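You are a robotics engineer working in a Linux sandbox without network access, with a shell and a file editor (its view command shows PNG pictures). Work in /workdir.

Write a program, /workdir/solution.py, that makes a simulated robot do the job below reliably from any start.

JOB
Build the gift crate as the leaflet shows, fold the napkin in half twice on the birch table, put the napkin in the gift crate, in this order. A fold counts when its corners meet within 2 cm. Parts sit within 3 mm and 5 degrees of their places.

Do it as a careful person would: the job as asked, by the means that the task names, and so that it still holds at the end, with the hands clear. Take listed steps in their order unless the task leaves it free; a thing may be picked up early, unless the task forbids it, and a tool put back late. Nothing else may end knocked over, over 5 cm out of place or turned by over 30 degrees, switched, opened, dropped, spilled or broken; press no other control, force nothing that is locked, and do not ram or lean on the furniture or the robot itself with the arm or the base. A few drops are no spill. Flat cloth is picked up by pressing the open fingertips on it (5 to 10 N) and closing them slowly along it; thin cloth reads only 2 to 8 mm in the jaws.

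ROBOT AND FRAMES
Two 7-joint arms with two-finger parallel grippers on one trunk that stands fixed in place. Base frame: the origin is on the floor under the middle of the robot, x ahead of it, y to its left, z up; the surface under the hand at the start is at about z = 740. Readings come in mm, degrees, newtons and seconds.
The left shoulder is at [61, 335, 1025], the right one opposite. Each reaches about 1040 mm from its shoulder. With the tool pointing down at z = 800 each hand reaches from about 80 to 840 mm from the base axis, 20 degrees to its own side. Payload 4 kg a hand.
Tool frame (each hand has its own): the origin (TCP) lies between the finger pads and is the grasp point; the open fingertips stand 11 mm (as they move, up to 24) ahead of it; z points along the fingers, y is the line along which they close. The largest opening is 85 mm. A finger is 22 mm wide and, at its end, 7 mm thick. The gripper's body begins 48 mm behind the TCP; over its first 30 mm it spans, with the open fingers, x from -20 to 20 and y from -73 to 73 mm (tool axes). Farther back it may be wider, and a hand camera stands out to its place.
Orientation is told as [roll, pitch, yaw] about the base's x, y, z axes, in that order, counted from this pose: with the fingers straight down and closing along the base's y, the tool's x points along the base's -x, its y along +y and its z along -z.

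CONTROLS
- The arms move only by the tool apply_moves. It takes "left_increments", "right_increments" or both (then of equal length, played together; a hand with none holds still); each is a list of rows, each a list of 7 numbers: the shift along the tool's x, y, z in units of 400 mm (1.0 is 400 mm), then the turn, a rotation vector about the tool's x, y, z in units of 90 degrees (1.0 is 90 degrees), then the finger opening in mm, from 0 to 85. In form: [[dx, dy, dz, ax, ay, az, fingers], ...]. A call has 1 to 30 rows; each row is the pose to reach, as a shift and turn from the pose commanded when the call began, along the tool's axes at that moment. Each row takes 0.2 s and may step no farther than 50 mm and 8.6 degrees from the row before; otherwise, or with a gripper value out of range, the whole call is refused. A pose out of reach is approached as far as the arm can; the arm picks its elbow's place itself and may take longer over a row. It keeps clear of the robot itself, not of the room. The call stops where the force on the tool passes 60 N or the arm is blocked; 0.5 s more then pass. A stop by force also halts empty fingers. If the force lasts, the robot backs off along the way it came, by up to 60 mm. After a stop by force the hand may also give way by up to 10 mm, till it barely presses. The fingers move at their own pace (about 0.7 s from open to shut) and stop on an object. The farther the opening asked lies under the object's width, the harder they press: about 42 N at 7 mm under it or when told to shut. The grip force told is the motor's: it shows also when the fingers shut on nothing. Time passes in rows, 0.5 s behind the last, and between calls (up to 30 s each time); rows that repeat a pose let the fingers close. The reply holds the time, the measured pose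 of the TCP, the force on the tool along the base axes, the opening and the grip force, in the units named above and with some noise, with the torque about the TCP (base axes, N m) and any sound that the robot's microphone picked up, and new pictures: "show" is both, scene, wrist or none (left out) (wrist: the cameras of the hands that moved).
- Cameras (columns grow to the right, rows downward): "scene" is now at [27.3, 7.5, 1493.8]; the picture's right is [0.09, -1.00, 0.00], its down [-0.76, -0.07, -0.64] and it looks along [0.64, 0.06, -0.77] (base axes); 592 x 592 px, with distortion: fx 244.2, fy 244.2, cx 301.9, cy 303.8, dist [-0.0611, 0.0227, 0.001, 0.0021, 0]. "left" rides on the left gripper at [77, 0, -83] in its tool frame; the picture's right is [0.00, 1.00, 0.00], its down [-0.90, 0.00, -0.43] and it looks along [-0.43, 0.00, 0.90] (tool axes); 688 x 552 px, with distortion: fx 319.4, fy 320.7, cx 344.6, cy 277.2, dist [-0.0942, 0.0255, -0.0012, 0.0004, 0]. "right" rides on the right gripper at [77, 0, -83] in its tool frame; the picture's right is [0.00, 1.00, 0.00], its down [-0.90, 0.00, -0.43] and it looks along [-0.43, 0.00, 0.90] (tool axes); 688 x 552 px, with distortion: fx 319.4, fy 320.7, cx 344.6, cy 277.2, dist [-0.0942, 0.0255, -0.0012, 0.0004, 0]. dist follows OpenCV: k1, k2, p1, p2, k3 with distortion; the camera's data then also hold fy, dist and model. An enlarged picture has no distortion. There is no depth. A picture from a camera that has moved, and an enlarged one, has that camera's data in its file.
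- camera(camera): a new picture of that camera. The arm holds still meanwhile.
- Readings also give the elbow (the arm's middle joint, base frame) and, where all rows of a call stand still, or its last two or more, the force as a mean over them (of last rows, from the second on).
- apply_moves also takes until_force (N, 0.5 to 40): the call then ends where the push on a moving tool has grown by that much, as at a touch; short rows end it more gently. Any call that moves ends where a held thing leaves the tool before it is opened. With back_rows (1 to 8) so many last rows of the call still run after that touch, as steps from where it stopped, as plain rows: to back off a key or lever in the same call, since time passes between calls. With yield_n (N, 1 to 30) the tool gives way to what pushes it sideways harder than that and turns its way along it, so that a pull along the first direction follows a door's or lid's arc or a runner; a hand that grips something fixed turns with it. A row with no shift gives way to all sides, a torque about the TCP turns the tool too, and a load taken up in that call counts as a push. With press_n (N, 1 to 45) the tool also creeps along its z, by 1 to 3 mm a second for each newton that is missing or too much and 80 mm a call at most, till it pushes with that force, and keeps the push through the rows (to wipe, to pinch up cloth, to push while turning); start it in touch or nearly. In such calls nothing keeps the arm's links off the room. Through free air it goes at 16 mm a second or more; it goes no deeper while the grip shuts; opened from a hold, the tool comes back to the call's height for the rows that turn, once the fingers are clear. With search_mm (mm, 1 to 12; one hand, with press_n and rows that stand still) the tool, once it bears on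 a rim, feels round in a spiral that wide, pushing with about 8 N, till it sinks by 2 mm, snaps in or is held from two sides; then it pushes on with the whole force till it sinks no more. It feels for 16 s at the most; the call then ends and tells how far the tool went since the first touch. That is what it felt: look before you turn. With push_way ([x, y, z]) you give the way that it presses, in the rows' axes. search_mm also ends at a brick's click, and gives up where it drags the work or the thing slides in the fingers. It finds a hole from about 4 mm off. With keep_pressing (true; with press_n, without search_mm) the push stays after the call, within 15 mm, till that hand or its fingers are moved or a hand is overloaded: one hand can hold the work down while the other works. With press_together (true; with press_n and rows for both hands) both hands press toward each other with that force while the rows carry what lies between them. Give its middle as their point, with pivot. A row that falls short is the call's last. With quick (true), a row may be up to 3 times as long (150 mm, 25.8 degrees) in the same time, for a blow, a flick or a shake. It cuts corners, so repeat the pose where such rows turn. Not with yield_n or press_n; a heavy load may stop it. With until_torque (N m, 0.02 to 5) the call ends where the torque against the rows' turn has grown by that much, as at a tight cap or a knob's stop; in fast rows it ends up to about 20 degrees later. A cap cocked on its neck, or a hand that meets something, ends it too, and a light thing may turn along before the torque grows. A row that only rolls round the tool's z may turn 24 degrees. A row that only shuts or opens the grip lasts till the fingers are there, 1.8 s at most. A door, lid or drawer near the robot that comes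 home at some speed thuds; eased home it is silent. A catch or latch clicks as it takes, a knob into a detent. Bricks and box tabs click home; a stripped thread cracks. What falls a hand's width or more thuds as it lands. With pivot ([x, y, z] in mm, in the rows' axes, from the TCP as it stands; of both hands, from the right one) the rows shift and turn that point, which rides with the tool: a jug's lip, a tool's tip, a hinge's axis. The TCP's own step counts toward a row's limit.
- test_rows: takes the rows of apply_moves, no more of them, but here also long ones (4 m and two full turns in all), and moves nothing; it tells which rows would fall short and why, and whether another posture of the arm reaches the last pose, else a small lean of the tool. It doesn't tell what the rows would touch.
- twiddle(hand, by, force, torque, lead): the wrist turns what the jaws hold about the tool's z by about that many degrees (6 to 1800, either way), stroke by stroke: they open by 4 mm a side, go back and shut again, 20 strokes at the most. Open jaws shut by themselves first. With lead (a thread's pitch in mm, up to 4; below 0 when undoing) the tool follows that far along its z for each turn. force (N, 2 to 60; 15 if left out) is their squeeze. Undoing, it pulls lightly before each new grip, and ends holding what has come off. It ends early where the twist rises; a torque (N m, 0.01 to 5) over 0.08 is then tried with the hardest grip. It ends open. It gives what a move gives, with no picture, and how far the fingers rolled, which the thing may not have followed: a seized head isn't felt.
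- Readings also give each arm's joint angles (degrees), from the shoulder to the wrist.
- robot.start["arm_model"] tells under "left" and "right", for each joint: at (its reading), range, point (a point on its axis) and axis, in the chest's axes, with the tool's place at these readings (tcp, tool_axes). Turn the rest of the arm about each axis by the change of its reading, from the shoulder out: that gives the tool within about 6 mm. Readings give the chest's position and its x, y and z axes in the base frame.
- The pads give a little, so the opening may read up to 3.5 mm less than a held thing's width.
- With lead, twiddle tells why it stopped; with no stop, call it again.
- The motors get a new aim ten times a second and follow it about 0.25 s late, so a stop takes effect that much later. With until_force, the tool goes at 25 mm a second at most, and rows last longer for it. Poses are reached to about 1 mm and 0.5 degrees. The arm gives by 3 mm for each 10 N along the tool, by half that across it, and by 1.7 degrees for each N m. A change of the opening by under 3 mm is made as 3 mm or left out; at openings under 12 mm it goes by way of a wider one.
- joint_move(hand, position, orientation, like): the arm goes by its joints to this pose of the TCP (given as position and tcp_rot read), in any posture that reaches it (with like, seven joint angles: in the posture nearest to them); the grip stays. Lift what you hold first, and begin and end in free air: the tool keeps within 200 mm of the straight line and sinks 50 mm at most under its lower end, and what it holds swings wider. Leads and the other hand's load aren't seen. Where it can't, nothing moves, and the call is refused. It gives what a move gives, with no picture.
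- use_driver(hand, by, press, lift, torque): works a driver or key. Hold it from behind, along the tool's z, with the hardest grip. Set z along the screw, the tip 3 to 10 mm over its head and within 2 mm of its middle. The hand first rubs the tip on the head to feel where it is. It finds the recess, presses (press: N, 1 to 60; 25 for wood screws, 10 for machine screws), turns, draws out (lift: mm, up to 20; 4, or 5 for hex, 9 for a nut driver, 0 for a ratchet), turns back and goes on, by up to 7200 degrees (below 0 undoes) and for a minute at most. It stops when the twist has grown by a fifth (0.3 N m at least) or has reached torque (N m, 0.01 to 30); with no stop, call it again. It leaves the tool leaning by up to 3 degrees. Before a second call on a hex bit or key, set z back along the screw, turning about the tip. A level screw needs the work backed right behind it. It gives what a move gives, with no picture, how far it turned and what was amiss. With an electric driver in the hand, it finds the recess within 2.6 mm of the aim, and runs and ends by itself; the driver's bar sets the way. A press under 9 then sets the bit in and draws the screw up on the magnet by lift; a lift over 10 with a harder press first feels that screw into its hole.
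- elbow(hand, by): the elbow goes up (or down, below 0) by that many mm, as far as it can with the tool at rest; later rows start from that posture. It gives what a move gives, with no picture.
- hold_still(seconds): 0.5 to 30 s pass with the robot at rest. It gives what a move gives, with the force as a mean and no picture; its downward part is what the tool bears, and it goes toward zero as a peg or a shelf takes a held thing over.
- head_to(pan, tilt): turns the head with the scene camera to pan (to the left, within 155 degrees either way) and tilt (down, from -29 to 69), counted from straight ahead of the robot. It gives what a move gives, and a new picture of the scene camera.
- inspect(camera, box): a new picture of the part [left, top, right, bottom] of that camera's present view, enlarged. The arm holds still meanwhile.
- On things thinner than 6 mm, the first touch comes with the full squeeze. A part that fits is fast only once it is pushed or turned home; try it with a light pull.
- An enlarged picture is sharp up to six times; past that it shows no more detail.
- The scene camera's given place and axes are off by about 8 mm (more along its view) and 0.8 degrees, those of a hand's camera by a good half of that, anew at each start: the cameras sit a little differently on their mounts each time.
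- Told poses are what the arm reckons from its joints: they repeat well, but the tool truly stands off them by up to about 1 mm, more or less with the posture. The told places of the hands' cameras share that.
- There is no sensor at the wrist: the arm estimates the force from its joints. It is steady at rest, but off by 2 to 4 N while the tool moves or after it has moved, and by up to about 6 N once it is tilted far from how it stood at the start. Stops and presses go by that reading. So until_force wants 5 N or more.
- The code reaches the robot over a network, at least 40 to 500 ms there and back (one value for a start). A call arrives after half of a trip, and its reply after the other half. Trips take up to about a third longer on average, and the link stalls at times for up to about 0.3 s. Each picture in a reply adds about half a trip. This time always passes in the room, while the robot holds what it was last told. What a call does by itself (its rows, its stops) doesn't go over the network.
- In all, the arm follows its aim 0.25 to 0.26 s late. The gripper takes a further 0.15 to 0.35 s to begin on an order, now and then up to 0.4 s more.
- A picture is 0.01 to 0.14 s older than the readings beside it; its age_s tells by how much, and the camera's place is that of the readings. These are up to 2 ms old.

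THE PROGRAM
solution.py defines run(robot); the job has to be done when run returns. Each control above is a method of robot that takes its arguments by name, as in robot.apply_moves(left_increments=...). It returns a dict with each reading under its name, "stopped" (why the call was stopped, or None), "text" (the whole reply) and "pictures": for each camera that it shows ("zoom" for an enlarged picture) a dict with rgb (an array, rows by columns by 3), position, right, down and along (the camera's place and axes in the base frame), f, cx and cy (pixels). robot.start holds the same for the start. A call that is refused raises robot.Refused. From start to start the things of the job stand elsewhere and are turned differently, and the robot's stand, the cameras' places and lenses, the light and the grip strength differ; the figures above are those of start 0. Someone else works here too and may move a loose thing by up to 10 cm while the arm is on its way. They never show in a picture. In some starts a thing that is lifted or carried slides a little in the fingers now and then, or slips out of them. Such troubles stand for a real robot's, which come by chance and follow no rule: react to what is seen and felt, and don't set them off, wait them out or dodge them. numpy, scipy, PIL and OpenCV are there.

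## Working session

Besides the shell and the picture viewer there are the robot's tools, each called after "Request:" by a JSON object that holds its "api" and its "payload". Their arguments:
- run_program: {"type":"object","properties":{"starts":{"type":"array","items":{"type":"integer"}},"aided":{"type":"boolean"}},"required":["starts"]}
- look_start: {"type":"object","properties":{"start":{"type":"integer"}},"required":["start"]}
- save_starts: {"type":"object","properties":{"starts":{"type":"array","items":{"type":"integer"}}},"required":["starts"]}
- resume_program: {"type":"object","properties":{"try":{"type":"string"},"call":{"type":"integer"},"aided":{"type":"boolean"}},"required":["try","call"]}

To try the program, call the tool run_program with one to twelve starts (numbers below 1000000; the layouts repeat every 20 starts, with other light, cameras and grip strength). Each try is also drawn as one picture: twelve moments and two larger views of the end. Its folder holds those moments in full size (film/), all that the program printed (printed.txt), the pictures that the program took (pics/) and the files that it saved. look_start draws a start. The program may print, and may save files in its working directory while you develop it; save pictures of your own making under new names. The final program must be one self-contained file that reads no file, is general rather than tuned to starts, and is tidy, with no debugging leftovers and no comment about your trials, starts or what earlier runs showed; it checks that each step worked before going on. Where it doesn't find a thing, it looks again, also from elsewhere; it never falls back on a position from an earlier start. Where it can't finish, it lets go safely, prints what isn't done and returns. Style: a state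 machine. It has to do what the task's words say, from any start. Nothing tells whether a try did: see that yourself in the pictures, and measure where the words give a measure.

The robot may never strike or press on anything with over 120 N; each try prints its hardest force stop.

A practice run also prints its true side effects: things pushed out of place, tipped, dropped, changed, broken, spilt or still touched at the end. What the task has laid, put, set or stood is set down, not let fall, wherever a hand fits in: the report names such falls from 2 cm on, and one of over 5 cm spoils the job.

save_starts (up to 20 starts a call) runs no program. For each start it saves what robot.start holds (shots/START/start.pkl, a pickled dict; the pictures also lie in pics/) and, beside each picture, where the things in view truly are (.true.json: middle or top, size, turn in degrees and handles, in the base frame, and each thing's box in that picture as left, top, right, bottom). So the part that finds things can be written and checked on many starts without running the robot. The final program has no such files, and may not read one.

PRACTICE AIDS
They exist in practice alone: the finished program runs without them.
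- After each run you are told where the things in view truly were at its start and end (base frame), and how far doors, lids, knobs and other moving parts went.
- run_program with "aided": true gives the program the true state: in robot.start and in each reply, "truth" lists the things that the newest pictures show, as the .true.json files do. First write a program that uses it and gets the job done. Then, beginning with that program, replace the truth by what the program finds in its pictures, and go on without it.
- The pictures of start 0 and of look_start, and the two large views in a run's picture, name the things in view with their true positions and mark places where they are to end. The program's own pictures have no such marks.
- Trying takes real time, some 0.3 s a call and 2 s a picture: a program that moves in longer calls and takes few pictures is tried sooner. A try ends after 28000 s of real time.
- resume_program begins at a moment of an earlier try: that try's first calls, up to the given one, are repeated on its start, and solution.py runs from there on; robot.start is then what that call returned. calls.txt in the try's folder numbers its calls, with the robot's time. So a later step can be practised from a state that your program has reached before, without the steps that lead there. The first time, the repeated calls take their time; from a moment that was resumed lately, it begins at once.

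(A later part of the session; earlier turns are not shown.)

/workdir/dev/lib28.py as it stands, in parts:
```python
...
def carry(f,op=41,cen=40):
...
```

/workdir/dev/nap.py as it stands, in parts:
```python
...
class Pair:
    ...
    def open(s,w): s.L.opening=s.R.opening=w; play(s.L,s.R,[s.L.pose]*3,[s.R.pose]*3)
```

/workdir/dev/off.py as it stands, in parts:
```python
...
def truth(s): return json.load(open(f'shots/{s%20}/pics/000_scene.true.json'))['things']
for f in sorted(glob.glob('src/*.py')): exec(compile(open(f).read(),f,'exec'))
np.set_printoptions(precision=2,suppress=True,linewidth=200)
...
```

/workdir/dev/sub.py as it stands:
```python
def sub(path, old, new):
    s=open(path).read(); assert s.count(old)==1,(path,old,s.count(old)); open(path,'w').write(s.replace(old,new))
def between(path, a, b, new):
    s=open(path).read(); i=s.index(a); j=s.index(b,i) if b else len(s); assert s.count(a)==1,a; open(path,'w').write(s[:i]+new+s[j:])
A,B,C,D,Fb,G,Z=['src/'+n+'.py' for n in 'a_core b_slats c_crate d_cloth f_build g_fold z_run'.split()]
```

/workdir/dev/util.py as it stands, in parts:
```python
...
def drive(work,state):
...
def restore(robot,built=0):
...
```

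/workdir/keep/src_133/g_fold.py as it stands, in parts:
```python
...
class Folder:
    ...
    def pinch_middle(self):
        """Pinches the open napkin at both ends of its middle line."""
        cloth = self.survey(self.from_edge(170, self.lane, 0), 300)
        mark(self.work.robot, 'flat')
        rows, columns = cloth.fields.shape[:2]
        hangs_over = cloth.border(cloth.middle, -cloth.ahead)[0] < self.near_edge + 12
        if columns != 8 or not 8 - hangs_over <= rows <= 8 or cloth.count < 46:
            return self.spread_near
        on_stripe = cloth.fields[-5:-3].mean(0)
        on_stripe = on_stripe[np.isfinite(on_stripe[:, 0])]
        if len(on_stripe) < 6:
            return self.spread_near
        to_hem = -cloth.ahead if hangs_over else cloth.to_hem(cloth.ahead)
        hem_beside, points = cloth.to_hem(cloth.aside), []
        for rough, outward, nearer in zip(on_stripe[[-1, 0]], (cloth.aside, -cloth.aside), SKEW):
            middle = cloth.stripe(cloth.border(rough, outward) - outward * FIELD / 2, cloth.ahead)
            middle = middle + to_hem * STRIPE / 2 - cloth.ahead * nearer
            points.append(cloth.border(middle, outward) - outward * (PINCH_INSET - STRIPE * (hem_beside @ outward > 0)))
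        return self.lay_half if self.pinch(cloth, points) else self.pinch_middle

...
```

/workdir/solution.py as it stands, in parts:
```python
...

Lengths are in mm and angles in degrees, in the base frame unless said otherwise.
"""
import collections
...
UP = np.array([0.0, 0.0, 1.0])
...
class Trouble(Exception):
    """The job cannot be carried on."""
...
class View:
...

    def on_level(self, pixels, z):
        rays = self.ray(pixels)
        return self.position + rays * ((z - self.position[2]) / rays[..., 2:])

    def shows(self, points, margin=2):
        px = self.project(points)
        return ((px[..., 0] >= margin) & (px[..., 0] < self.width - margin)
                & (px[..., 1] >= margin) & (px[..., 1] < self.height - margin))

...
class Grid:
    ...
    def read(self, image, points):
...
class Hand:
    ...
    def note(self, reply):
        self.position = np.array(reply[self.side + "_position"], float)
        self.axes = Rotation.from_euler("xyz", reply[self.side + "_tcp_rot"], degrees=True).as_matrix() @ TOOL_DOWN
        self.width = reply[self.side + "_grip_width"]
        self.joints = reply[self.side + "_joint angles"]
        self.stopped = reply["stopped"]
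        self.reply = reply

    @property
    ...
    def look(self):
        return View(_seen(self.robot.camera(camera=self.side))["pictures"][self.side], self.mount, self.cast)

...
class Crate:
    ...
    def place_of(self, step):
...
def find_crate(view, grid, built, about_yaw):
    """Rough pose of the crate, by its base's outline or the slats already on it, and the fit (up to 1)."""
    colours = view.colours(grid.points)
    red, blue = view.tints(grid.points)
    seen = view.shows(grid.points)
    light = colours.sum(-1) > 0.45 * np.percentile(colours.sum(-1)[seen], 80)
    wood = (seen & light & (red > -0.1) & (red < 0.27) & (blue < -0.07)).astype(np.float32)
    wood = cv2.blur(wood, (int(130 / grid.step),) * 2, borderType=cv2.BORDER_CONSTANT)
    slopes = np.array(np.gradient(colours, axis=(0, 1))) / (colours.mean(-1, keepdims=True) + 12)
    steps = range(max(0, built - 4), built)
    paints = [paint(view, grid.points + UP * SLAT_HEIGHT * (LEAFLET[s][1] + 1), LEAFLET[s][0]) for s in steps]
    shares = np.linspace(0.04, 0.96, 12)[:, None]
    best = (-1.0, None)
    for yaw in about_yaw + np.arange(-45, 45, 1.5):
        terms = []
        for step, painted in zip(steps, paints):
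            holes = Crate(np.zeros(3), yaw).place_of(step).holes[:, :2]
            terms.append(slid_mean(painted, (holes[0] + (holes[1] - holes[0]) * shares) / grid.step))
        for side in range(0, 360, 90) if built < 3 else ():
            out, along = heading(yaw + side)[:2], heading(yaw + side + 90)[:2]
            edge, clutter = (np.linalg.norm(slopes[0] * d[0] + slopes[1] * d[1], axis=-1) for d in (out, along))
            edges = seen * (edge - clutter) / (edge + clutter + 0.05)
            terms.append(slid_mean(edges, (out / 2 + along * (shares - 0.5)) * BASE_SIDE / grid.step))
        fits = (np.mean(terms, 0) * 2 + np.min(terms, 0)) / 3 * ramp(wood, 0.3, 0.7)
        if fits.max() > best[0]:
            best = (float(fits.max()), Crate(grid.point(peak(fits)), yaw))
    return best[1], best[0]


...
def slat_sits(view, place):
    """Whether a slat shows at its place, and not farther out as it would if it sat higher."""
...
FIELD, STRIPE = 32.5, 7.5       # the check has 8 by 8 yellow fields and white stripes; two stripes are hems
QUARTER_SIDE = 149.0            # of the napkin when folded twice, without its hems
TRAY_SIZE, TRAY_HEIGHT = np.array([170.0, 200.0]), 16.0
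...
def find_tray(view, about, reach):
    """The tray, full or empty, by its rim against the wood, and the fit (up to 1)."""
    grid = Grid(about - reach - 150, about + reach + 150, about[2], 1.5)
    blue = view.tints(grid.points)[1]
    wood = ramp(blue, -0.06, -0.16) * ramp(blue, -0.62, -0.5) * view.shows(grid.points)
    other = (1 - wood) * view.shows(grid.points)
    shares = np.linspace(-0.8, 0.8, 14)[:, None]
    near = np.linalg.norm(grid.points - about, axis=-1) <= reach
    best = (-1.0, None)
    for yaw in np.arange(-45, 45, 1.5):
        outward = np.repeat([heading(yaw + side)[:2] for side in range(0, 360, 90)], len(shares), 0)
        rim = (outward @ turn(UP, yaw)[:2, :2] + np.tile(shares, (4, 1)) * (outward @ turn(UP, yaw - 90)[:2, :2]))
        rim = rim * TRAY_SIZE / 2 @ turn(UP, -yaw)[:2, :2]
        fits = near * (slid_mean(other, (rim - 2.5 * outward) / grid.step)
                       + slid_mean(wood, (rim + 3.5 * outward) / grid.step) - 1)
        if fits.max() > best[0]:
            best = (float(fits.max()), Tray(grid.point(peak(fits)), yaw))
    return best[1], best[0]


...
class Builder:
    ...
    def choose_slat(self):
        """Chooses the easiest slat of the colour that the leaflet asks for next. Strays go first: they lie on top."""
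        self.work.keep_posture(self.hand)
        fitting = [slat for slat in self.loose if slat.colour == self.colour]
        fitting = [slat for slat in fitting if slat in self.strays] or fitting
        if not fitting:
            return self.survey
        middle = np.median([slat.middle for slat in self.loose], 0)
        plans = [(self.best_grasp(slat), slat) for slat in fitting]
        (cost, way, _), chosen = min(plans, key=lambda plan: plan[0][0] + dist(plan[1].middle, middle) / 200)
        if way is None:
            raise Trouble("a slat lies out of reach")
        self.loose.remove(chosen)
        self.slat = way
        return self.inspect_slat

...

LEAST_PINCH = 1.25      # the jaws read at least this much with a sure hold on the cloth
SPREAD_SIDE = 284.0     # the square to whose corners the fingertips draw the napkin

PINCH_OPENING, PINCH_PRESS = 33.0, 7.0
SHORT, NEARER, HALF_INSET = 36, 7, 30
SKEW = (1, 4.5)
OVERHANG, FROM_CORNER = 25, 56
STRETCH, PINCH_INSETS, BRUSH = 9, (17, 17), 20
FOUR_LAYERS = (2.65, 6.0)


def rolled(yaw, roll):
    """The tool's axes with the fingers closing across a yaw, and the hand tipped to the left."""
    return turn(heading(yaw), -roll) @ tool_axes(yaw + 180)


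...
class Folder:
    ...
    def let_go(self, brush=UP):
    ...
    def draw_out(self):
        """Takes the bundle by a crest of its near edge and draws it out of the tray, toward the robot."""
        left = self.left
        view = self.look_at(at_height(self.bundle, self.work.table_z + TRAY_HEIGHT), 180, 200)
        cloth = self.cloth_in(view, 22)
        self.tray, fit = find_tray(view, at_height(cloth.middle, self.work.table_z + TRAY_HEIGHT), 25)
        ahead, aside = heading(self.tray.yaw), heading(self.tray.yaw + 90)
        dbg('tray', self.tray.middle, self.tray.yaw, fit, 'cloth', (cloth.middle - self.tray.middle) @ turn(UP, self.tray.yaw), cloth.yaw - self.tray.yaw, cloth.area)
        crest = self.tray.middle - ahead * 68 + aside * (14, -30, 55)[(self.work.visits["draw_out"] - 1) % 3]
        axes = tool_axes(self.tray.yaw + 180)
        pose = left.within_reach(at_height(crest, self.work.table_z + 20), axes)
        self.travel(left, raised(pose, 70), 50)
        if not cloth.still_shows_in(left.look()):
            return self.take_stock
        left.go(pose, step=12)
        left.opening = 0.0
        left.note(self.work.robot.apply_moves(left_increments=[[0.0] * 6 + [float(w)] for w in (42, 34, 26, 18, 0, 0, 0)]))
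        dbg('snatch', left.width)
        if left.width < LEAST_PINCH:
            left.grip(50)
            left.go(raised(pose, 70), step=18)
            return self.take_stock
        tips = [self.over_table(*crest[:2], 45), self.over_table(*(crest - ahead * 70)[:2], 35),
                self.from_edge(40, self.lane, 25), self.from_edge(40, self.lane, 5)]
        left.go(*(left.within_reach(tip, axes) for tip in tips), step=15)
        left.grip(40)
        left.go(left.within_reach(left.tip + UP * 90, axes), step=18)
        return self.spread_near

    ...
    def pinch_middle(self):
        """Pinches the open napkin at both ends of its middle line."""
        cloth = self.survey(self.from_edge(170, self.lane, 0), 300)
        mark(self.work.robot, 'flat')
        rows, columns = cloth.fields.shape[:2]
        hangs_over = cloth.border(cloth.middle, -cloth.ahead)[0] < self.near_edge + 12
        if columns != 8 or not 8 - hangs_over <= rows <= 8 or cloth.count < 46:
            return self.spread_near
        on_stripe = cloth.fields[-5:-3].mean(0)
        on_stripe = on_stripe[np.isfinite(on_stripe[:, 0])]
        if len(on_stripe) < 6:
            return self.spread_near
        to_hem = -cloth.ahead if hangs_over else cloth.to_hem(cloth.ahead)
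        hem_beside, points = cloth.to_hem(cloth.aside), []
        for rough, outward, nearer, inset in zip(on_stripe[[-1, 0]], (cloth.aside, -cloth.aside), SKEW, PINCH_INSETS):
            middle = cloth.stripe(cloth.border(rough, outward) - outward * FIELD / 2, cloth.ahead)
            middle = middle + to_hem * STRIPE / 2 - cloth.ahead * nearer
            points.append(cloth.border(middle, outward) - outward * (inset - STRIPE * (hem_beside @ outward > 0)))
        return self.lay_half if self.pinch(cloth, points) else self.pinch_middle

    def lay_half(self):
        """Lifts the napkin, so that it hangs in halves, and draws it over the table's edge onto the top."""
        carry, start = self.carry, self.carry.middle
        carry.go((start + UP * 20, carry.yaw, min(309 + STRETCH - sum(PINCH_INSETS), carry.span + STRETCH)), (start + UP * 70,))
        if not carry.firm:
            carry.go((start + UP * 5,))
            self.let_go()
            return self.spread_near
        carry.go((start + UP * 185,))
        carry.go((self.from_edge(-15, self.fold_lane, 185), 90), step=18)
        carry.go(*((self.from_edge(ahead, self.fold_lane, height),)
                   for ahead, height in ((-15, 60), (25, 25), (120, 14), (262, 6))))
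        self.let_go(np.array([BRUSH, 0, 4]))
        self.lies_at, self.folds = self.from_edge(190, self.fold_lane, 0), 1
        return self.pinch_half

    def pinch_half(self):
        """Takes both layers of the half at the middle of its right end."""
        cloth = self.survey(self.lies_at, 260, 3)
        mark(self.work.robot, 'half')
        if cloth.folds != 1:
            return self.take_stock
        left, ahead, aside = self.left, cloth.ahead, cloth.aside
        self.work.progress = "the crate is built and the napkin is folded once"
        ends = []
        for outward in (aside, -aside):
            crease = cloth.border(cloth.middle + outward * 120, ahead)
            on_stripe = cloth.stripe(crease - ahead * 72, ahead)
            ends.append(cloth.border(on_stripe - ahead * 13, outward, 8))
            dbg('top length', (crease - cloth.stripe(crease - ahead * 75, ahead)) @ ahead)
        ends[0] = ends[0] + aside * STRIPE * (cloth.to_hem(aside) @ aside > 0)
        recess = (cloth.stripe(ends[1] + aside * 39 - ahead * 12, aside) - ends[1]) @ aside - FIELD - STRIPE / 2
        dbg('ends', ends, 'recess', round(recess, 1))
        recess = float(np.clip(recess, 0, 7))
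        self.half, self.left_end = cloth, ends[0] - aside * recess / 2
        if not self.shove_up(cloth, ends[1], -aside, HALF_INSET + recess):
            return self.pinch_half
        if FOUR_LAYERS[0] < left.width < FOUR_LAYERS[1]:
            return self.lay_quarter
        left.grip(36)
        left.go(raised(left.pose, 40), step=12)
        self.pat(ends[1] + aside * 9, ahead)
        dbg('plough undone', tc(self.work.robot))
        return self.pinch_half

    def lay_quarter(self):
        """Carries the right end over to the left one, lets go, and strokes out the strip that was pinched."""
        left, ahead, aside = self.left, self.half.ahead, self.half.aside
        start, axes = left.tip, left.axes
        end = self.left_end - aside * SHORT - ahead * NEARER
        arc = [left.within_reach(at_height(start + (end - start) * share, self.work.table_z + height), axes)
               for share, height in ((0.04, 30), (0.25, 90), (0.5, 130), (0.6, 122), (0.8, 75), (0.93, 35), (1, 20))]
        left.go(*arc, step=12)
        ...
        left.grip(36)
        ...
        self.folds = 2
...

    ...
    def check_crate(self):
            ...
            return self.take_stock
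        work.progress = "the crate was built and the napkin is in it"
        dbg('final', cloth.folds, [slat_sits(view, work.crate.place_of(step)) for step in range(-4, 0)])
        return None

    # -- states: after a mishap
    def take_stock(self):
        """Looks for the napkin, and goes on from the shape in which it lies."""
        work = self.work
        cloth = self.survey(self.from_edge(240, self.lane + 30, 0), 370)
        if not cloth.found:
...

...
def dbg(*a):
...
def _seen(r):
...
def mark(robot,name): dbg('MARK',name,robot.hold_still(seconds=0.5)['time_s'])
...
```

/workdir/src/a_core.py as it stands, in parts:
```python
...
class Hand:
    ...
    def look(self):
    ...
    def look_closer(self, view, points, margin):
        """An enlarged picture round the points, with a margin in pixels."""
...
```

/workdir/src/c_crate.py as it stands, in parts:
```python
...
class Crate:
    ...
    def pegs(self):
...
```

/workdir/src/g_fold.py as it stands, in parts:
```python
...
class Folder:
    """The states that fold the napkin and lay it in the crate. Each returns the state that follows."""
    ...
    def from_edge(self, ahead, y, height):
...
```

```bash
cd /workdir; cat dev/mark; cat dev/at; cat dev/e70.py; cat dev/e71.py; cat dev/fold; grep -n "MARK" runs/140_start3{62,66,71}/log.txt | head -20; ls runs/140_start371; tail -3 runs/140_start371/calls.txt
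```

```text
cd /workdir; for d in runs/$(printf %03d $1)_*; do echo -n "$d: "; grep MARK $d/log.txt | while read a n t; do echo -n "$n=$(awk -v t=$t '$2+0<=t+0.051 {c=$1} END {print c}' $d/calls.txt) "; done; echo; done
cd /workdir; for d in runs/$(printf %03d $1)_*; do echo -n "$d: "; awk '{ if ($4=="camera" && p=="camera") printf "%s ", $1; p=$4 }' $d/calls.txt; echo; done
_cal=calibrate_on_pegs
def calibrate_on_pegs(views,crate): return _cal(views,crate)[0],0.0
COND=[((17,17),(1,4.5)),((17,22),(1,4.5)),((17,17),(1,0)),((17,22),(1,0))]
N=[0]
_pm=Folder.pinch_middle; _lh=Folder.lay_half
def pinch_middle(self):
    global PINCH_INSETS,SKEW
    self.work.visits.clear()
    N[0]+=1
    if N[0]>14: raise Trouble('enough')
    PINCH_INSETS,SKEW=COND[(N[0]+ORDER.index(self.work.layout))%4]; dbg('COND',PINCH_INSETS,SKEW)
    return _pm(self)
M=[0]
def lay_half(self):
    M[0]+=1
    if M[0]>=7: return _lh(self)
    carry, start = self.carry, self.carry.middle
    carry.go((start + UP * 20, carry.yaw, min(309 + STRETCH - sum(PINCH_INSETS), carry.span + STRETCH)), (start + UP * 40,))
    carry.go((start + UP * 4,))
    unpinch(self,self.hands,33)
    self.withdraw()
    return self.spread_far if M[0] in (3,6) else self.pinch_middle
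Folder.pinch_middle=pinch_middle; Folder.lay_half=lay_half
Folder.slide_to_edge=lambda self: (self.survey(self.lies_at + [0, 30, 0], 200, 5), None)[1]
_cal=calibrate_on_pegs
def calibrate_on_pegs(views,crate): return _cal(views,crate)[0],0.0
# usage: fold "ORDER=..; VARS=.." ; napkin part only (no building), constants overridden by layout
cd /workdir; (cat dev/layouts.py dev/lib38.py; cat <<'G'
def run(robot):
    w,f=quick(robot); k=w.layout
    V=VARS[(ORDER.index(k) if k in ORDER else 0)%len(VARS)]; globals().update(V); dbg('VAR',k,V)
    w.locate_crate=lambda *a: None
    drive(w,f.get_to_know)
G
echo "$1") > dev/evar.py; bash dev/mk evar
runs/140_start362/log.txt:212:MARK built 605.2
runs/140_start362/log.txt:237:MARK flat 771.2
runs/140_start362/log.txt:252:MARK half 851.9
runs/140_start362/log.txt:263:MARK half 902.5
runs/140_start362/log.txt:274:MARK half 953.6
runs/140_start362/log.txt:285:MARK half 1004.1
runs/140_start362/log.txt:296:MARK half 1049.8
runs/140_start362/log.txt:307:MARK half 1097.5
runs/140_start362/log.txt:318:MARK half 1146.8
runs/140_start362/log.txt:335:MARK quarter 1214.7
runs/140_start366/log.txt:215:MARK built 488.9
runs/140_start366/log.txt:240:MARK flat 614.1
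runs/140_start366/log.txt:255:MARK half 683.2
runs/140_start366/log.txt:266:MARK half 723.9
runs/140_start366/log.txt:283:MARK quarter 780.0
runs/140_start371/log.txt:199:MARK built 460.9
runs/140_start371/log.txt:224:MARK flat 599.2
runs/140_start371/log.txt:238:MARK half 688.2
runs/140_start371/log.txt:249:MARK half 732.6
runs/140_start371/log.txt:260:MARK half 777.2
calls.txt
film
film.png
log.txt
pics
printed.txt
solution.py
592 1032.7 s camera
593 1034.3 s apply_moves
594 1035.2 s apply_moves
```

```bash
cd /workdir; bash dev/mark 140 | grep -E "362|366|371"; cat > dev/e72.py <<'F'
FOUR_LAYERS=(2.65,12)
_su=Folder.shove_up
def shove_up(self,*a):
    r=_su(self,*a); v=self.left.look(); self.left.look_closer(v,np.array([self.left.tip]),60); return r
Folder.shove_up=shove_up
def run(robot):
    w,f=restore(robot); w.table_z=740.0
    f.fold_lane=max(w.crate.pegs()[:,1].max()+225,230); f.lies_at=f.from_edge(190,f.fold_lane,0); f.folds=1
    drive(w,f.pinch_half)
F
bash dev/mk e72 140_start371; sed -n 1,12p runs/140_start371/log.txt | cut -c1-200; grep "^ends" runs/140_start371/log.txt | head -1
```

```text
runs/140_start362: built=348 flat=423 half=452 half=478 half=504 half=530 half=552 half=574 half=599 quarter=633 
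runs/140_start366: built=346 flat=413 half=443 half=469 quarter=503 
runs/140_start371: built=295 flat=361 half=395 half=421 half=447 half=470 half=496 half=522 half=548 half=570 
VAR 11 {'SKEW': (1, 2)}
- make_ready
- get_to_know
mount [-1.    0.57  3.51 -0.59 -0.1   0.02] 19 757.2774719363329 stand [ 608.  -316.5  740. ] 1.0 [ 0.06 -0.11]
find crate [ 453.29 -189.97  751.28] -3.0 0.44986554198569156
crate [ 454.01 -189.67  751.28] -3.61 [0.56 0.44 0.35 0.45]
- choose_slat
- inspect_slat
slat purple [ 476.33 -576.88  757.35  476.36 -368.9   759.34] cost 0.0999588700575302 hold [-18.    0.   16.9] [1. 0. 0.] 26.0
- take_slat
down [ 476.35 -455.05  775.42] t=72.6 right p=[ 476.4 -455.3  775.3] rot=[0.1, 0.3, -90.3] F=[0.1, 1.0, 1.2] w=26.0 q=[-28, 41, -16, 108, 18, 34, 90] stop=None
grip t=74.3 right p=[ 476.4 -455.4  775.6] rot=[0.1, 0.3, -90.3] F=[0.6, 1.0, 1.5] w=14.0 q=[-28, 41, -16, 108, 18, 34, 90] stop=None
ends [array([445.62, 392.14, 743.28]), array([438.2 ,  74.23, 743.28])] recess 3.7
```

Request:
{"api": "resume_program", "payload": {"try": "140_start371", "call": 395, "aided": true}}

```text
start 371: the program ran to its end; ended at 817 s after 75 calls; force stops 0; side effects: none; picture: runs/141_start371/film.png
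truly, at the start (base frame, mm): gift crate middle [453.0, -188.0, 770.0], turned -94.0 degrees; purple slat middle [292.0, -409.0, 752.0], turned -93.0 degrees; purple slat middle [334.0, -470.0, 752.0], turned -90.0 degrees; orange slat middle [511.0, -468.0, 752.0], turned -90.0 degrees; orange slat middle [547.0, -470.0, 752.0], turned -90.0 degrees; purple slat middle [365.0, -517.0, 752.0], turned 89.0 degrees; purple slat middle [405.0, -468.0, 752.0], turned -90.0 degrees; orange slat middle [582.0, -472.0, 752.0], turned -90.0 degrees; orange slat middle [708.0, -471.0, 744.0], turned 117.0 degrees; purple slat middle [440.0, -470.0, 752.0], turned -90.0 degrees; purple slat middle [476.0, -472.0, 752.0], turned -90.0 degrees; napkin middle [658.0, 317.0, 759.0], its own corners [[584.0, 412.0, 745.0], [576.0, 230.0, 756.0], [730.0, 219.0, 745.0], [743.0, 400.0, 745.0]], 30% lying open; birch table top [548.0, -50.0, 740.0], turned -90.0 degrees; gift crate top [453.0, -188.0, 751.0], turned -94.0 degrees; slat board middle [458.0, -470.0, 744.0], turned -90.0 degrees; crate leaflet middle [698.0, -108.0, 873.0], turned -89.0 degrees
truly, at the end (base frame, mm): gift crate middle [453.0, -189.0, 770.0], turned -94.0 degrees; purple slat middle [350.0, -182.0, 791.0], turned 86.0 degrees; purple slat middle [349.0, -182.0, 773.0], turned -94.0 degrees; orange slat middle [460.0, -86.0, 764.0], turned 176.0 degrees; orange slat middle [445.0, -293.0, 764.0], turned 176.0 degrees; purple slat middle [557.0, -196.0, 791.0], turned 86.0 degrees; purple slat middle [557.0, -196.0, 773.0], turned -94.0 degrees; orange slat middle [460.0, -85.0, 782.0], turned 176.0 degrees; orange slat middle [446.0, -292.0, 782.0], turned -4.0 degrees; purple slat middle [350.0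, -182.0, 755.0], turned -94.0 degrees; purple slat middle [557.0, -197.0, 755.0], turned -94.0 degrees; napkin middle [458.0, -177.0, 755.0], its own corners [[535.0, -99.0, 760.0], [540.0, -104.0, 759.0], [530.0, -108.0, 758.0], [532.0, -100.0, 752.0]], 27% lying open; birch table top [548.0, -50.0, 740.0], turned -90.0 degrees; gift crate top [453.0, -189.0, 751.0], turned -94.0 degrees; crate leaflet middle [698.0, -108.0, 873.0], turned -89.0 degrees; slat board middle [458.0, -470.0, 744.0], turned -90.0 degrees
```

```bash
cd /workdir; python3 dev/uv.py 141 QUARTER slid hang; ls runs/141*/pics | grep zoom
```

```text
start371 
   plo 7.5 half -1,2,1 -2,2,0
   QUA 3,2,1 | 7,0,4 | -4,-4,10  =13
   pat 3,2,1 | 7,0,2 | -2,-3,5  =10
   sli 3,-3,0 | 1,-7,4 | 0,2,11  =12
   han 1,-3,3 | -20,-10,1 | -23,-1,0  =24
   han 2,-2,2 | -18,-15,6 | -25,-7,5  =27
   IN 1,-3,8 | -3,-8,7 | -8,1,6  =11
   END 1,-3,8 | -3,-8,7 | -8,1,6  =11
461_zoom.json
461_zoom.png
```

View /workdir/runs/141_start371/pics/461_zoom.png

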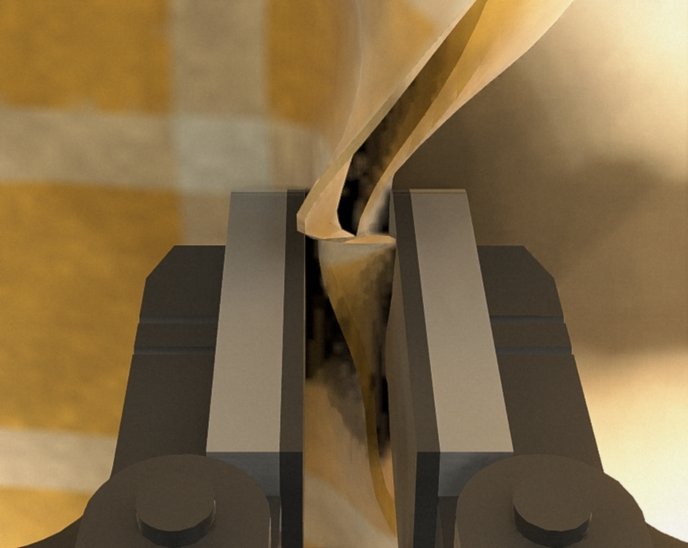

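```bash
cd /workdir; cat runs/141_start371/log.txt | cut -c1-200 | sed -n 6,40p; grep -l "^plough [7-9]" runs/1[0-3]*/log.txt | while read f; do awk '/^plough [0-9]/{w=$2} /^over/{print FILENAME, "w", w, "over", $2} /^QUARTER/{print "    ", $NF}' $f; done | grep -A1 " w [6-9]" | head -40
```

```text
- pinch_half
cam [ 444.8  122.8 1082.8]
survey 46040 32 (4, 8) [451. 228. 743.] -1 156 309 T[[375, 396, 742], [370, 77, 741], [372, 73, 741], [375, 392, 741]] d03=4 d12=4 all=323
MARK half 692.3
top length 68.53010191436586
top length 74.00959149456651
hem [0.02 1.   0.  ] 0.09674930572509766 0.013676166534423828
ends [array([445.69, 392.34, 743.  ]), array([438.4 ,  74.33, 743.  ])] recess 3.8
still 0 0
plough 7.5 [439.7  98.6 741.1] T[[373, 390, 742], [381, 71, 741], [383, 69, 741], [374, 388, 741]] d03=2 d12=3 all=321
- lay_quarter
over 7.5 T[[372, 391, 742], [388, 317, 755], [389, 320, 750], [374, 388, 741]] d03=4 d12=6 all=77
QUARTER T[[372, 391, 742], [374, 395, 745], [378, 384, 751], [374, 388, 741]] d03=4 d12=13 all=13
- smooth_quarter
cam [ 444.7  238.5 1025. ]
survey 21934 2 (1, 2) [445. 310. 745.] -2 148 150 T[[372, 391, 742], [374, 395, 745], [378, 384, 751], [374, 388, 741]] d03=4 d12=13 all=13
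patted 1 T[[373, 391, 742], [375, 395, 743], [378, 386, 746], [375, 388, 741]] d03=4 d12=10 all=10
- slide_to_edge
cam [ 445.1  233.3 1028. ]
survey 21823 2 (1, 2) [445. 311. 745.] -3 148 151 T[[373, 391, 742], [375, 395, 743], [378, 386, 746], [375, 388, 741]] d03=4 d12=10 all=10
MARK quarter 750.2
still 0 0
slid [377. 502. 811.] T[[453, 561, 732], [457, 559, 736], [448, 558, 743], [450, 558, 732]] d03=4 d12=11 all=12
- take_by_faces
cam [ 379.3  375.5 1026.4]
survey 22483 8 (2, 4) [377. 482. 744.] 0 152 153 T[[453, 561, 732], [457, 559, 736], [448, 558, 743], [450, 558, 732]] d03=4 d12=11 all=12
overhang 17.771145211539533
still 0 0
faces 3.6 [0.61 2.42 5.01] [-2.4, -2.5, 6.6] T[[451, 564, 751], [455, 561, 752], [447, 556, 756], [448, 562, 747]] d03=5 d12=10 all=11
- lay_in_crate
hang 2.9 T[[451, 455, 954], [458, 434, 952], [449, 431, 951], [448, 454, 951]] d03=4 d12=10 all=24
refind [0.   1.48 0.  ] 0.0 0.9971860382292005
hang 2.9 T[[508, -263, 970], [520, -284, 974], [511, -290, 973], [506, -265, 968]] d03=3 d12=11 all=27
down 3.2 T[[531, -109, 780], [537, -118, 780], [528, -122, 782], [528, -110, 775]] d03=6 d12=10 all=14
IN T[[535, -99, 760], [540, -104, 759], [530, -108, 758], [532, -100, 752]] d03=9 d12=11 all=11 [ 453. -188.  751.] -4.0
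```

```bash
cd /workdir; cat src/b_slats.py; python3 -m pyflakes --version; python3 -m flake8 --version; python3 -m pylint --version
```

```text
# ---------------------------------------------------------------- seeing slats

SLAT_LENGTH, SLAT_WIDTH, SLAT_HEIGHT = 235.0, 14.0, 9.0
HOLE_RADIUS, HOLE_SPAN = 3.8, 208.0
BOARD_HEIGHT = 8.0
SPOKES = np.array([heading(angle)[:2] for angle in np.arange(0, 360, 12)])


class Slat:
    """A slat, given by the middles of its two holes on the upper face."""

    def __init__(self, colour, holes):
        self.colour, self.holes = colour, np.array(holes, float)
        self.middle = self.holes.mean(0)
        self.along = unit(self.holes[1] - self.holes[0])

    def axes(self, up=UP):
        """Columns: along the slat, across it, and out of its upper face."""
        across = unit(np.cross(up, self.along))
        return np.column_stack([self.along, across, np.cross(self.along, across)])

    def points(self, along, across=0.0, above=0.0):
        return self.middle + np.stack(np.broadcast_arrays(along, across, above), -1) @ self.axes().T

    def reversed(self):
        return Slat(self.colour, self.holes[::-1])

    def matches(self, other):
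        return self.colour == other.colour and abs(self.along @ other.along) > 0.98 and other.gap_to(self.middle) < 10

    def gap_to(self, points):
        """Level distance from points to the slat's outline."""
        offset = np.asarray(points)[..., :2] - self.middle[:2]
        along = unit(self.along[:2])
        return np.hypot(np.maximum(abs(offset @ along) - SLAT_LENGTH / 2, 0),
                        np.maximum(abs(offset @ [-along[1], along[0]]) - SLAT_WIDTH / 2, 0))


def paint(view, points, colour):
    """How surely (0 to 1) the points show a slat's colour."""
    red, blue = view.tints(points)
    if colour == "purple":
        sure = ramp(blue, 0.15, 0.3) * ramp(red, -0.02, 0.08)
    else:
        sure = ramp(red, 0.34, 0.43) * ramp(blue, -0.18, -0.3)
    return sure * view.shows(points)


def silhouettes(view, slats):
    """The pixels that these slats cover, with a margin."""
    mask = np.zeros((view.height, view.width), np.float32)
    box = np.array(list(itertools.product((-SLAT_LENGTH / 2 - 3, SLAT_LENGTH / 2 + 3),
                                          (-SLAT_WIDTH / 2 - 3, SLAT_WIDTH / 2 + 3), (-SLAT_HEIGHT, 0))))
    for slat in slats:
        for shares in np.linspace([-1, -0.75], [0.75, 1], 8):
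            piece = slat.points(np.where(box[:, 0] < 0, *shares) * abs(box[:, 0]), box[:, 1], box[:, 2])
            cv2.fillConvexPoly(mask, cv2.convexHull(np.round(view.project(piece)).astype(np.int32)), 1)
    return mask


def find_slats(view, grid, built=(), colours=("purple", "orange")):
    """Rough poses of the loose slats, taken to lie at the grid's level: bars of their colour and size."""
    found = []
    for colour in colours:
        known = silhouettes(view, [slat for slat in built if slat.colour == colour])
        mask = paint(view, grid.points, colour) * (1 - sample(known, view.project(grid.points)))
        points, weights = grid.points[mask > 0.5][:, :2], mask[mask > 0.5] * grid.step ** 2
        while len(points) >= 50:
            fill, middle, along = best_bar(points, weights)
            if fill < 0.55:
                break
            across = np.array([-along[1], along[0]])
            lengthwise, sideways = (points - middle) @ along, (points - middle) @ across
            inside = (abs(lengthwise) < SLAT_LENGTH / 2 + 25) & (abs(sideways) < SLAT_WIDTH / 2 + 5)
            ends = np.percentile(lengthwise[inside], [5.5, 94.5])
            if ends[1] - ends[0] > 0.65 * HOLE_SPAN:
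                line = np.polyfit(lengthwise[inside], sideways[inside], 1)
                found.append(Slat(colour, [at_height(middle + along * end + across * np.polyval(line, end), grid.z)
                                           for end in ends]))
            points, weights = points[~inside], weights[~inside]
    return found


def best_bar(points, weights):
    """The place of a slat-sized bar that covers most of the points: share filled, middle, direction."""
    best = (0.0, None, None)
    box = (int(SLAT_LENGTH / 5), int(SLAT_WIDTH / 2))
    for yaw in np.arange(0, 180, 2.0):
        axes = np.array([heading(yaw)[:2] / 5, heading(yaw + 90)[:2] / 2])
        local = points @ axes.T
        low = local.min(0) - 2
        cells = np.round(local - low).astype(int)
        shape = cells.max(0) + 3
        counts = np.bincount(cells[:, 0] * shape[1] + cells[:, 1], weights, shape[0] * shape[1]).reshape(shape)
        fill = cv2.blur(counts, box[::-1], borderType=cv2.BORDER_CONSTANT) / 10
        if fill.max() > best[0]:
            cell = np.unravel_index(np.argmax(fill), fill.shape)
            best = (float(fill.max()), np.linalg.solve(axes, cell + low), heading(yaw)[:2])
    return best


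def find_stray_slat(views, grid, colour, known):
    """A slat that is none of the known ones and lies at any height over the grid, from several sides; or None."""
    masks = [silhouettes(view, [slat for slat in known if slat.colour == colour]) for view in views]

    def evidence(view, mask, points):
        """How surely the points show a slat that is not known, and how surely they show none."""
        pixels, painted = view.project(points), paint(view, points, colour)
        clear_of_fingers = view.shows(points) & (pixels[..., 1] < 0.6 * view.height)
        return np.array([painted * (1 - sample(mask, pixels)), 1 - painted]) * clear_of_fingers

    heights = np.arange(3.0, 75.0, 3.0)
    new, bare = np.stack([sum(evidence(view, mask, grid.points + UP * height) for view, mask in zip(views, masks))
                          for height in heights], 1)
    solid = (new > 1.5) & (bare < 0.7)
    filled = solid.any(0)
    if filled.sum() < 50:
        return None
    tops = grid.points[filled] + UP * (heights @ solid[:, filled] / solid.sum(0)[filled] + SLAT_HEIGHT / 2)[:, None]
    fill, middle, along = best_bar(tops[:, :2], np.full(len(tops), grid.step ** 2))
    dbg('stray fill', fill)
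    if fill < 0.3:
        return None
    ends = np.array([-1.0, 1.0])
    tops = tops[Slat(colour, [at_height(middle + along * end, 0) for end in ends]).gap_to(tops) < 1]
    slope, level, *_ = stats.theilslopes(tops[::4, 2], (tops[::4, :2] - middle) @ along, method="joint")
    rough = Slat(colour, at_height(middle, level) + np.outer(ends * HOLE_SPAN / 2, unit([*along, slope])))

    def changed(by):
        return Slat(colour, rough.points(ends * HOLE_SPAN / 2 + by[0], by[1] + by[2] * ends, by[3] + by[4] * ends))

    def misfit(by):
        slat, total = changed(by), 0.0
        along, across = np.meshgrid(np.arange(-0.59, 0.6, 0.02), np.arange(-0.75, 0.8, 0.1))
        inside = (abs(along) < 0.5) & (abs(across) < 0.5)
        for view, mask in zip(views, masks):
            away = np.sign((slat.middle - view.position) @ slat.axes()[:, 1])
            new, bare = evidence(view, mask, slat.points(along * SLAT_LENGTH, across * SLAT_WIDTH * away,
                                                         (across - 0.5) * SLAT_HEIGHT))
            total += np.where(inside, bare - new, new).sum() / inside.sum() / len(views)
        return total + 0.02 * np.maximum(grid.z + SLAT_HEIGHT - slat.holes[:, 2], 0).sum()

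    fit = optimize.minimize(misfit, np.zeros(5), method="Nelder-Mead",
                            options={"initial_simplex": np.vstack([np.zeros(5), np.diag([15, 2, 2, 5, 5])]), "xatol": 0.1})
    dbg('stray fit', fit.x, fit.fun)
    return changed(fit.x) if fit.fun < -0.1 else None


def see_hole(view, colour, guess, reach, normal=UP):
    """Pixel of the middle of a slat's hole that lies within reach (mm) of a guess, or None."""
    if not view.shows(guess, 8):
        return None
    first = unit(np.cross(normal, [0.3, 1.0, 0.0]))
    second = np.cross(normal, first)
    spokes = SPOKES @ np.array([first, second])
    shift = np.zeros(2)
    for span, step in ((np.ceil(reach / view.mm_per_pixel(guess)), 1.0), (1.5, 0.25)):
        fits = view.outline_fit(guess + HOLE_RADIUS * spokes, np.cross(normal, spokes),
                                shift + square_of_shifts(span, step), 0.15)
        shift = shift - span + peak(fits) * step
    pixel = view.project(guess) + shift
    ray = view.ray(pixel)
    middle = view.position + ray * ((guess - view.position) @ normal) / (ray @ normal)
    painted = paint(view, middle + (HOLE_RADIUS + 2) * spokes, colour).mean()
    return pixel if fits.max() > 0.17 and painted > 0.65 else None


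def calibrate(views, slats):
    """The camera's mount error and the holes' true places, from the same holes seen from several poses."""
    guesses = np.array([hole for slat in slats for hole in slat.holes])
    colours = [slat.colour for slat in slats for _ in slat.holes]
    mount, places = np.zeros(6), guesses.copy()
    for reach in (12, 4):
        seen = [(v, h, see_hole(view, colours[h], places[h], reach))
                for v, view in enumerate(views) for h in range(len(places))]
        seen = [entry for entry in seen if entry[2] is not None]
        in_view, of_hole, pixels = (np.array(column) for column in zip(*seen))

        def errors(values):
            holes = values[6:].reshape(-1, 3)
            missed = np.zeros_like(pixels)
            for v, view in enumerate(views):
                view.set_mount(values[:6])
                missed[in_view == v] = view.project(holes[of_hole[in_view == v]]) - pixels[in_view == v]
            spans = np.linalg.norm(holes[::2] - holes[1::2], axis=1) - HOLE_SPAN
            return np.concatenate([missed.ravel(), spans, values[:6] / [8, 8, 8, 1, 1, 1],
                                   (holes - guesses).ravel() / 60])

        fit = optimize.least_squares(errors, np.concatenate([mount, places.ravel()]), loss="cauchy",
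                                     f_scale=reach / 6, max_nfev=40)
        mount, places = fit.x[:6], fit.x[6:].reshape(-1, 3)
        missed = np.linalg.norm(errors(fit.x)[:pixels.size].reshape(-1, 2), axis=1)
    good = np.bincount(of_hole[missed < 1.5], minlength=len(places)) >= 3
    return mount, places[good]


def measure_slat(sightings):
    """A slat's exact pose from (view, rough pose in that view) pairs, or None."""
    first = sightings[0][1]
    seen = []
    for view, slat in sightings:
        for end, guess in enumerate(slat.holes if slat.along @ first.along > 0 else slat.holes[::-1]):
            pixel = see_hole(view, slat.colour, guess, 8)
            if pixel is not None:
                seen.append((view, end, pixel))
    if len(seen) < 3:
        return None

    def errors(values):
        holes = values.reshape(2, 3)
        return np.concatenate([view.project(holes[end]) - pixel for view, end, pixel in seen]
                              + [[3 * (dist(*holes) - HOLE_SPAN), (holes[0, 2] - holes[1, 2]) / 15]])

    fit = optimize.least_squares(errors, first.holes.ravel())
    return Slat(first.colour, fit.x.reshape(2, 3)) if abs(fit.fun[:-1]).max() < 2.5 else None


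def centre_line(view, pose, colour):
    """Points in the tool's frame on the held slat's upper face: its apparent width tells how far off it is."""
    position, axes = pose
    camera = (view.position - position) @ axes
    across = np.arange(-18, 18, 0.1)
    centres = []
    for station in (*np.arange(-105, -54, 4.0), *np.arange(22, 99, 5.0)):
        scan = np.stack(np.broadcast_arrays(station + np.linspace(-2, 2, 5)[:, None], across, 17.0), -1)
        scan = position + scan @ axes.T
        runs, _ = ndimage.label(paint(view, scan, colour).mean(0) > 0.5)
        run = np.flatnonzero(runs == runs[len(runs) // 2])
        half = int(22 * view.mm_per_pixel(scan[2, len(runs) // 2]))
        if not runs[len(runs) // 2] or run[0] < half or run[-1] >= len(runs) - half or len(run) < 70:
            continue
        colours, edges = view.colours(scan).mean(0), []
        for k in run[[0, -1]]:
            window = colours[k - half:k + half + 1]
            slope = np.maximum(np.gradient(window @ (window[-1] - window[0])), 0)
            edges.append(np.average(across[k - half:k + half + 1], weights=slope ** 3 + 1e-9))
        centres.append(camera + ([station, np.mean(edges), 17.0] - camera) * SLAT_WIDTH / (edges[1] - edges[0]))
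    centres = np.reshape(centres, (-1, 3))
    near = centres[centres[:, 0] > 0]
    return centres[abs(centres[:, 1] - np.median(near[:, 1])) < 1.0] if len(near) else near


def see_held_slat(view, pose, expected):
    """The held slat in the tool's frame, and whether its hole by the camera showed. None if it is not seen."""
    position, axes = pose
    centres = centre_line(view, pose, expected.colour)
    if len(centres) < 8:
        return None
    x, y, z = centres.T
    aside, down = (stats.theilslopes(v, x, method="joint") for v in (y, z))
    tilt = np.sign(down.slope) * max(0.0, abs(down.slope) - 0.015)
    along = unit([1.0, aside.slope, tilt])
    root = np.array([0.0, aside.intercept, down.intercept + (down.slope - tilt) * 70])
    face = axes @ Slat(expected.colour, [root, root + along]).axes(-UP)
    guesses = position + (root + along * np.arange(40.0, 104.0)[:, None]) @ axes.T
    rims = [view.outline_fit(guess + HOLE_RADIUS * SPOKES @ face.T[:2], SPOKES @ [face[:, 1], -face[:, 0]],
                             np.zeros(2), 0.15) for guess in guesses]
    guess = guesses[np.argmax(rims)]
    pixel = see_hole(view, expected.colour, guess, 2, face[:, 2])
    if pixel is None:
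        near = root + along * expected.holes[1, 0]
    else:
        ray = view.ray(pixel)
        hole = view.position + ray * ((guess - view.position) @ face[:, 2]) / (ray @ face[:, 2])
        near = root + along * (((hole - position) @ axes - root) @ along)
    return Slat(expected.colour, [near - along * HOLE_SPAN, near]), pixel is not None
python3.13: No module named pyflakes
python3.13: No module named flake8
python3.13: No module named pylint
```

```bash
cd /workdir; python3 - <<'F'
exec(open('dev/sub.py').read())
between(G,"LEAST_PINCH = 1.25","\n\ndef rolled",'''PINCH_OPENING, PINCH_PRESS = 33.0, 7.0
LEAST_PINCH = 1.25      # the jaws read at least this much with a sure hold on the open napkin
LEAST_PLEAT = 2.65      # and this much with both layers of the half doubled between them
SPREAD_SIDE = 284.0     # the square to whose corners the fingertips draw the napkin
PINCH_INSET = 17.0      # from the open napkin's sides to where the hands pinch it
HALF_INSET = 30.0       # from the half's end to the fingertip that holds it down
OVERHANG = 25.0         # of the quarter over the table's edge; more would droop
FROM_CORNER = 56.0      # where it is gripped there; nearer to its middle, the loose corners would fall open
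''')
sub(G,"""        for rough, outward, nearer, inset in zip(on_stripe[[-1, 0]], (cloth.aside, -cloth.aside), SKEW, PINCH_INSETS):""",
"""        for rough, outward, nearer in zip(on_stripe[[-1, 0]], (cloth.aside, -cloth.aside), (1, 3)):""")
sub(G,"outward * (inset - STRIPE * (hem_beside @ outward > 0)))","outward * (PINCH_INSET - STRIPE * (hem_beside @ outward > 0)))")
sub(G,"min(309 + STRETCH - sum(PINCH_INSETS), carry.span + STRETCH)), (start + UP * 70,))","min(NAPKIN_SIDE - 2 * PINCH_INSET, carry.span + 9)), (start + UP * 70,))")
sub(D,"QUARTER_SIDE = 149.0            # of the napkin when folded twice, without its hems","NAPKIN_SIDE = 318.0\nQUARTER_SIDE = 149.0            # when folded twice, and without its hems")
sub(G,"self.let_go(np.array([BRUSH, 0, 4]))","self.let_go(np.array([20, 0, 4]))")
sub(G,"""        if FOUR_LAYERS[0] < left.width < FOUR_LAYERS[1]:
""","""        kinked = left.width > 6 and self.work.visits["pinch_half"] < 3
        if left.width > LEAST_PLEAT and not kinked:
""")
sub(G,"end = self.left_end - aside * SHORT - ahead * NEARER","end = self.left_end - aside * (HALF_INSET + 6) - ahead * 7")
sub(G,'''        """Takes both layers of the half at the middle of its right end."""''','''        """Takes both layers of the half at the middle of its right end. A pleat with a kink in it is made again."""''')
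sub(G,"        self.tray, fit = find_tray(","        self.tray = find_tray(")
sub(G,"dbg('tray', self.tray.middle, self.tray.yaw, fit,","dbg('tray', self.tray.middle, self.tray.yaw,")
sub(D,'''    """The tray, full or empty, by its rim against the wood, and the fit (up to 1)."""''','''    """The tray, full or empty, by its rim against the wood."""''')
sub(D,"    return best[1], best[0]\n","    return best[1]\n")
sub(G,"""        work.progress = "the crate was built and the napkin is in it"
        dbg('final', cloth.folds, [slat_sits(view, work.crate.place_of(step)) for step in range(-4, 0)])
        return None
""","""        work.progress = "the napkin is in the crate"
        if cloth.folds != 2:
            raise Trouble("the napkin has not stayed flat and folded")
        if not all(slat_sits(view, work.crate.place_of(step)) for step in range(-4, 0)):
            raise Trouble("a slat has not stayed in its place")
        return None
""")
sub(B,"""        in_view, of_hole, pixels = (""","""        if not seen:
            return mount, places[:0]
        in_view, of_hole, pixels = (""")
sub(A,"""        self.reply = reply
""","""        self.reply = reply  # dev
""")
open(B,'a').write('\n')
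F
cat > dev/strip.py <<'F'
import glob,re,ast,collections
out=[]
for f in sorted(glob.glob('src/*.py')):
    for l in open(f).read().rstrip('\n').split('\n'):
        s=l.strip()
        if s.startswith(('dbg(','mark(')) or s.endswith('# dev'): continue
        out.append(l.replace('_seen(self.robot.camera(camera=self.side))','self.robot.camera(camera=self.side)'))
t='\n'.join(out)+'\n'
t=re.sub(r'\n\n\n+(        )',r'\n\n\1',t)
open('solution.py','w').write(t)
tree=ast.parse(t)
names=collections.Counter(re.findall(r'[A-Za-z_]\w*',t))
for n in ast.walk(tree):
    if isinstance(n,(ast.FunctionDef,ast.ClassDef)) and names[n.name]<2 and n.name!='run': print('unused def',n.name)
    if isinstance(n,ast.FunctionDef):
        st={x.id for x in ast.walk(n) if isinstance(x,ast.Name) and isinstance(x.ctx,ast.Store)}|{a.arg for a in n.args.args}
        ld={x.id for x in ast.walk(n) if isinstance(x,ast.Name) and isinstance(x.ctx,ast.Load)}
        for v in st-ld-{'_','self'}: print('unused local',n.name,v)
attrs=collections.defaultdict(set)
for n in ast.walk(tree):
    if isinstance(n,ast.Attribute): attrs[n.attr].add(type(n.ctx).__name__)
print('attrs never read',[a for a,c in attrs.items() if 'Load' not in c])
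print('consts once',[k for k,c in names.items() if k.isupper() and c<2 and len(k)>3])
import builtins
defined={x.id for x in ast.walk(tree) if isinstance(x,ast.Name) and isinstance(x.ctx,ast.Store)}|{n.name for n in ast.walk(tree) if isinstance(n,(ast.FunctionDef,ast.ClassDef))}|{a.arg for a in ast.walk(tree) if isinstance(a,ast.arg)}|{(a.asname or a.name) for a in ast.walk(tree) if isinstance(a,ast.alias)}|{h.name for h in ast.walk(tree) if isinstance(h,ast.ExceptHandler)}|set(dir(builtins))
print('undefined',{x.id for x in ast.walk(tree) if isinstance(x,ast.Name)}-defined)
print(len(out),'lines; longest',sorted(map(len,out))[-12:])
F
python3 dev/strip.py; python3 -c "import solution"; awk 'length>120{print FILENAME": "FNR": "length}' solution.py | wc -l;  grep -n "why" solution.py
```

```text
unused local find_stand fit
unused def on_level
unused local choose_slat cost
unused local take_stock work
attrs never read []
consts once ['INTER_LINEAR', 'BORDER_REPLICATE', 'MORPH_ELLIPSE', 'MORPH_CLOSE', 'RETR_EXTERNAL', 'CHAIN_APPROX_NONE', 'CC_STAT_AREA']
undefined set()
2058 lines; longest [121, 123, 123, 123, 123, 124, 125, 125, 126, 127, 128, 129]
13
2053:            except (Interrupted, robot.Refused) as why:
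```

```bash
cd /workdir; python3 - <<'F'
exec(open('dev/sub.py').read())
between(A,"    def on_level(self","    def shows(self","")
sub(Fb,"(cost, way, _), chosen = min(","(_, way, _), chosen = min(")
sub(G,'''goes on from the shape in which it lies."""
        work = self.work
''','''goes on from the shape in which it lies."""
''')
sub(A,'''Lengths are in mm and angles in degrees, in the base frame unless said otherwise.
''','''The job is a state machine: each state is a method of Builder or Folder, does one step, checks it,
and returns the state that follows. The right hand threads the ten slats onto the crate's pegs. Then
the napkin is drawn out of its tray and spread, both hands fold it once, and the left one folds it
again and lays it in the crate. All that is known of where things lie comes from the hands' cameras.

Lengths are in mm and angles in degrees, in the base frame unless said otherwise.
''')
s=open('dev/strip.py').read()
s=s.replace("t='\\n'.join(out)+'\\n'","t='\\n'.join(out).replace('robot.Refused) as why:','robot.Refused):')+'\\n'")
open('dev/strip.py','w').write(s)
F
python3 dev/strip.py; awk 'length>120{print FNR": "$0}' solution.py
```

```text
unused local find_stand fit
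attrs never read []
consts once ['INTER_LINEAR', 'BORDER_REPLICATE', 'MORPH_ELLIPSE', 'MORPH_CLOSE', 'RETR_EXTERNAL', 'CHAIN_APPROX_NONE', 'CC_STAT_AREA']
undefined set()
2058 lines; longest [121, 123, 123, 123, 123, 124, 125, 125, 126, 127, 128, 129]
515:                             options={"initial_simplex": np.vstack([np.zeros(5), np.diag([15, 2, 2, 5, 5])]), "xatol": 0.1})
770:     weights = np.maximum(grid.read(arcs.mean(0), rough[None]) - purple, 0) * (np.linalg.norm(grid.points - rough, axis=-1) < 4.5)
881:     sharpness = np.linalg.norm(ndimage.gaussian_filter1d(change, 1.5, axis=0), axis=1) / np.linalg.norm(colours[0].mean(0))
928:         self.depth = (ndimage.distance_transform_edt(self.mask) - ndimage.distance_transform_edt(~self.mask)) * grid.step
1016:         clear = view.shows(points) & (unit(view.position - points)[..., 2] > 0.6) & (depth > -50) & (points[..., 1] < last_y)
1318:         self.slat = min(ways, key=lambda way: abs(hand.wrist_yaw(pose_for(way, self.hold)[1]) - hand.wrist_yaw(hand.axes)))
1368:         if fit_to_go_on and height < on_tips - 6 and abs(self.hold.along[2] - before.along[2]) < 0.045 and in_hole > 0.1:
1438:         self.stop = np.hstack([(left.tip + right.tip) / 2, yaw_of(left.tip - right.tip), dist(left.tip[:2], right.tip[:2])])
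1596:         poses = [left.within_reach(at_height(middle + along * offset, self.work.table_z), axes, fingertip_reach(PINCH_OPENING))
1620:             return [hand.within_reach(at_height(point, self.work.table_z), turn(heading(0), -hand.sign * lean) @ tool_axes(yaw))
1688:         left.note(self.work.robot.apply_moves(left_increments=[[0.0] * 6 + [float(w)] for w in (42, 34, 26, 18, 0, 0, 0)]))
1825:         left.command(left.path([raised(end, left.position[2] - start[0][2])], max(8.0, dist(spot, goal) / 28), 5), press_n=4)
1877:         seen, fit = find_crate(left.look(), Grid(work.crate.middle - 260, work.crate.middle + 260, work.crate.middle[2], 2.5),
```

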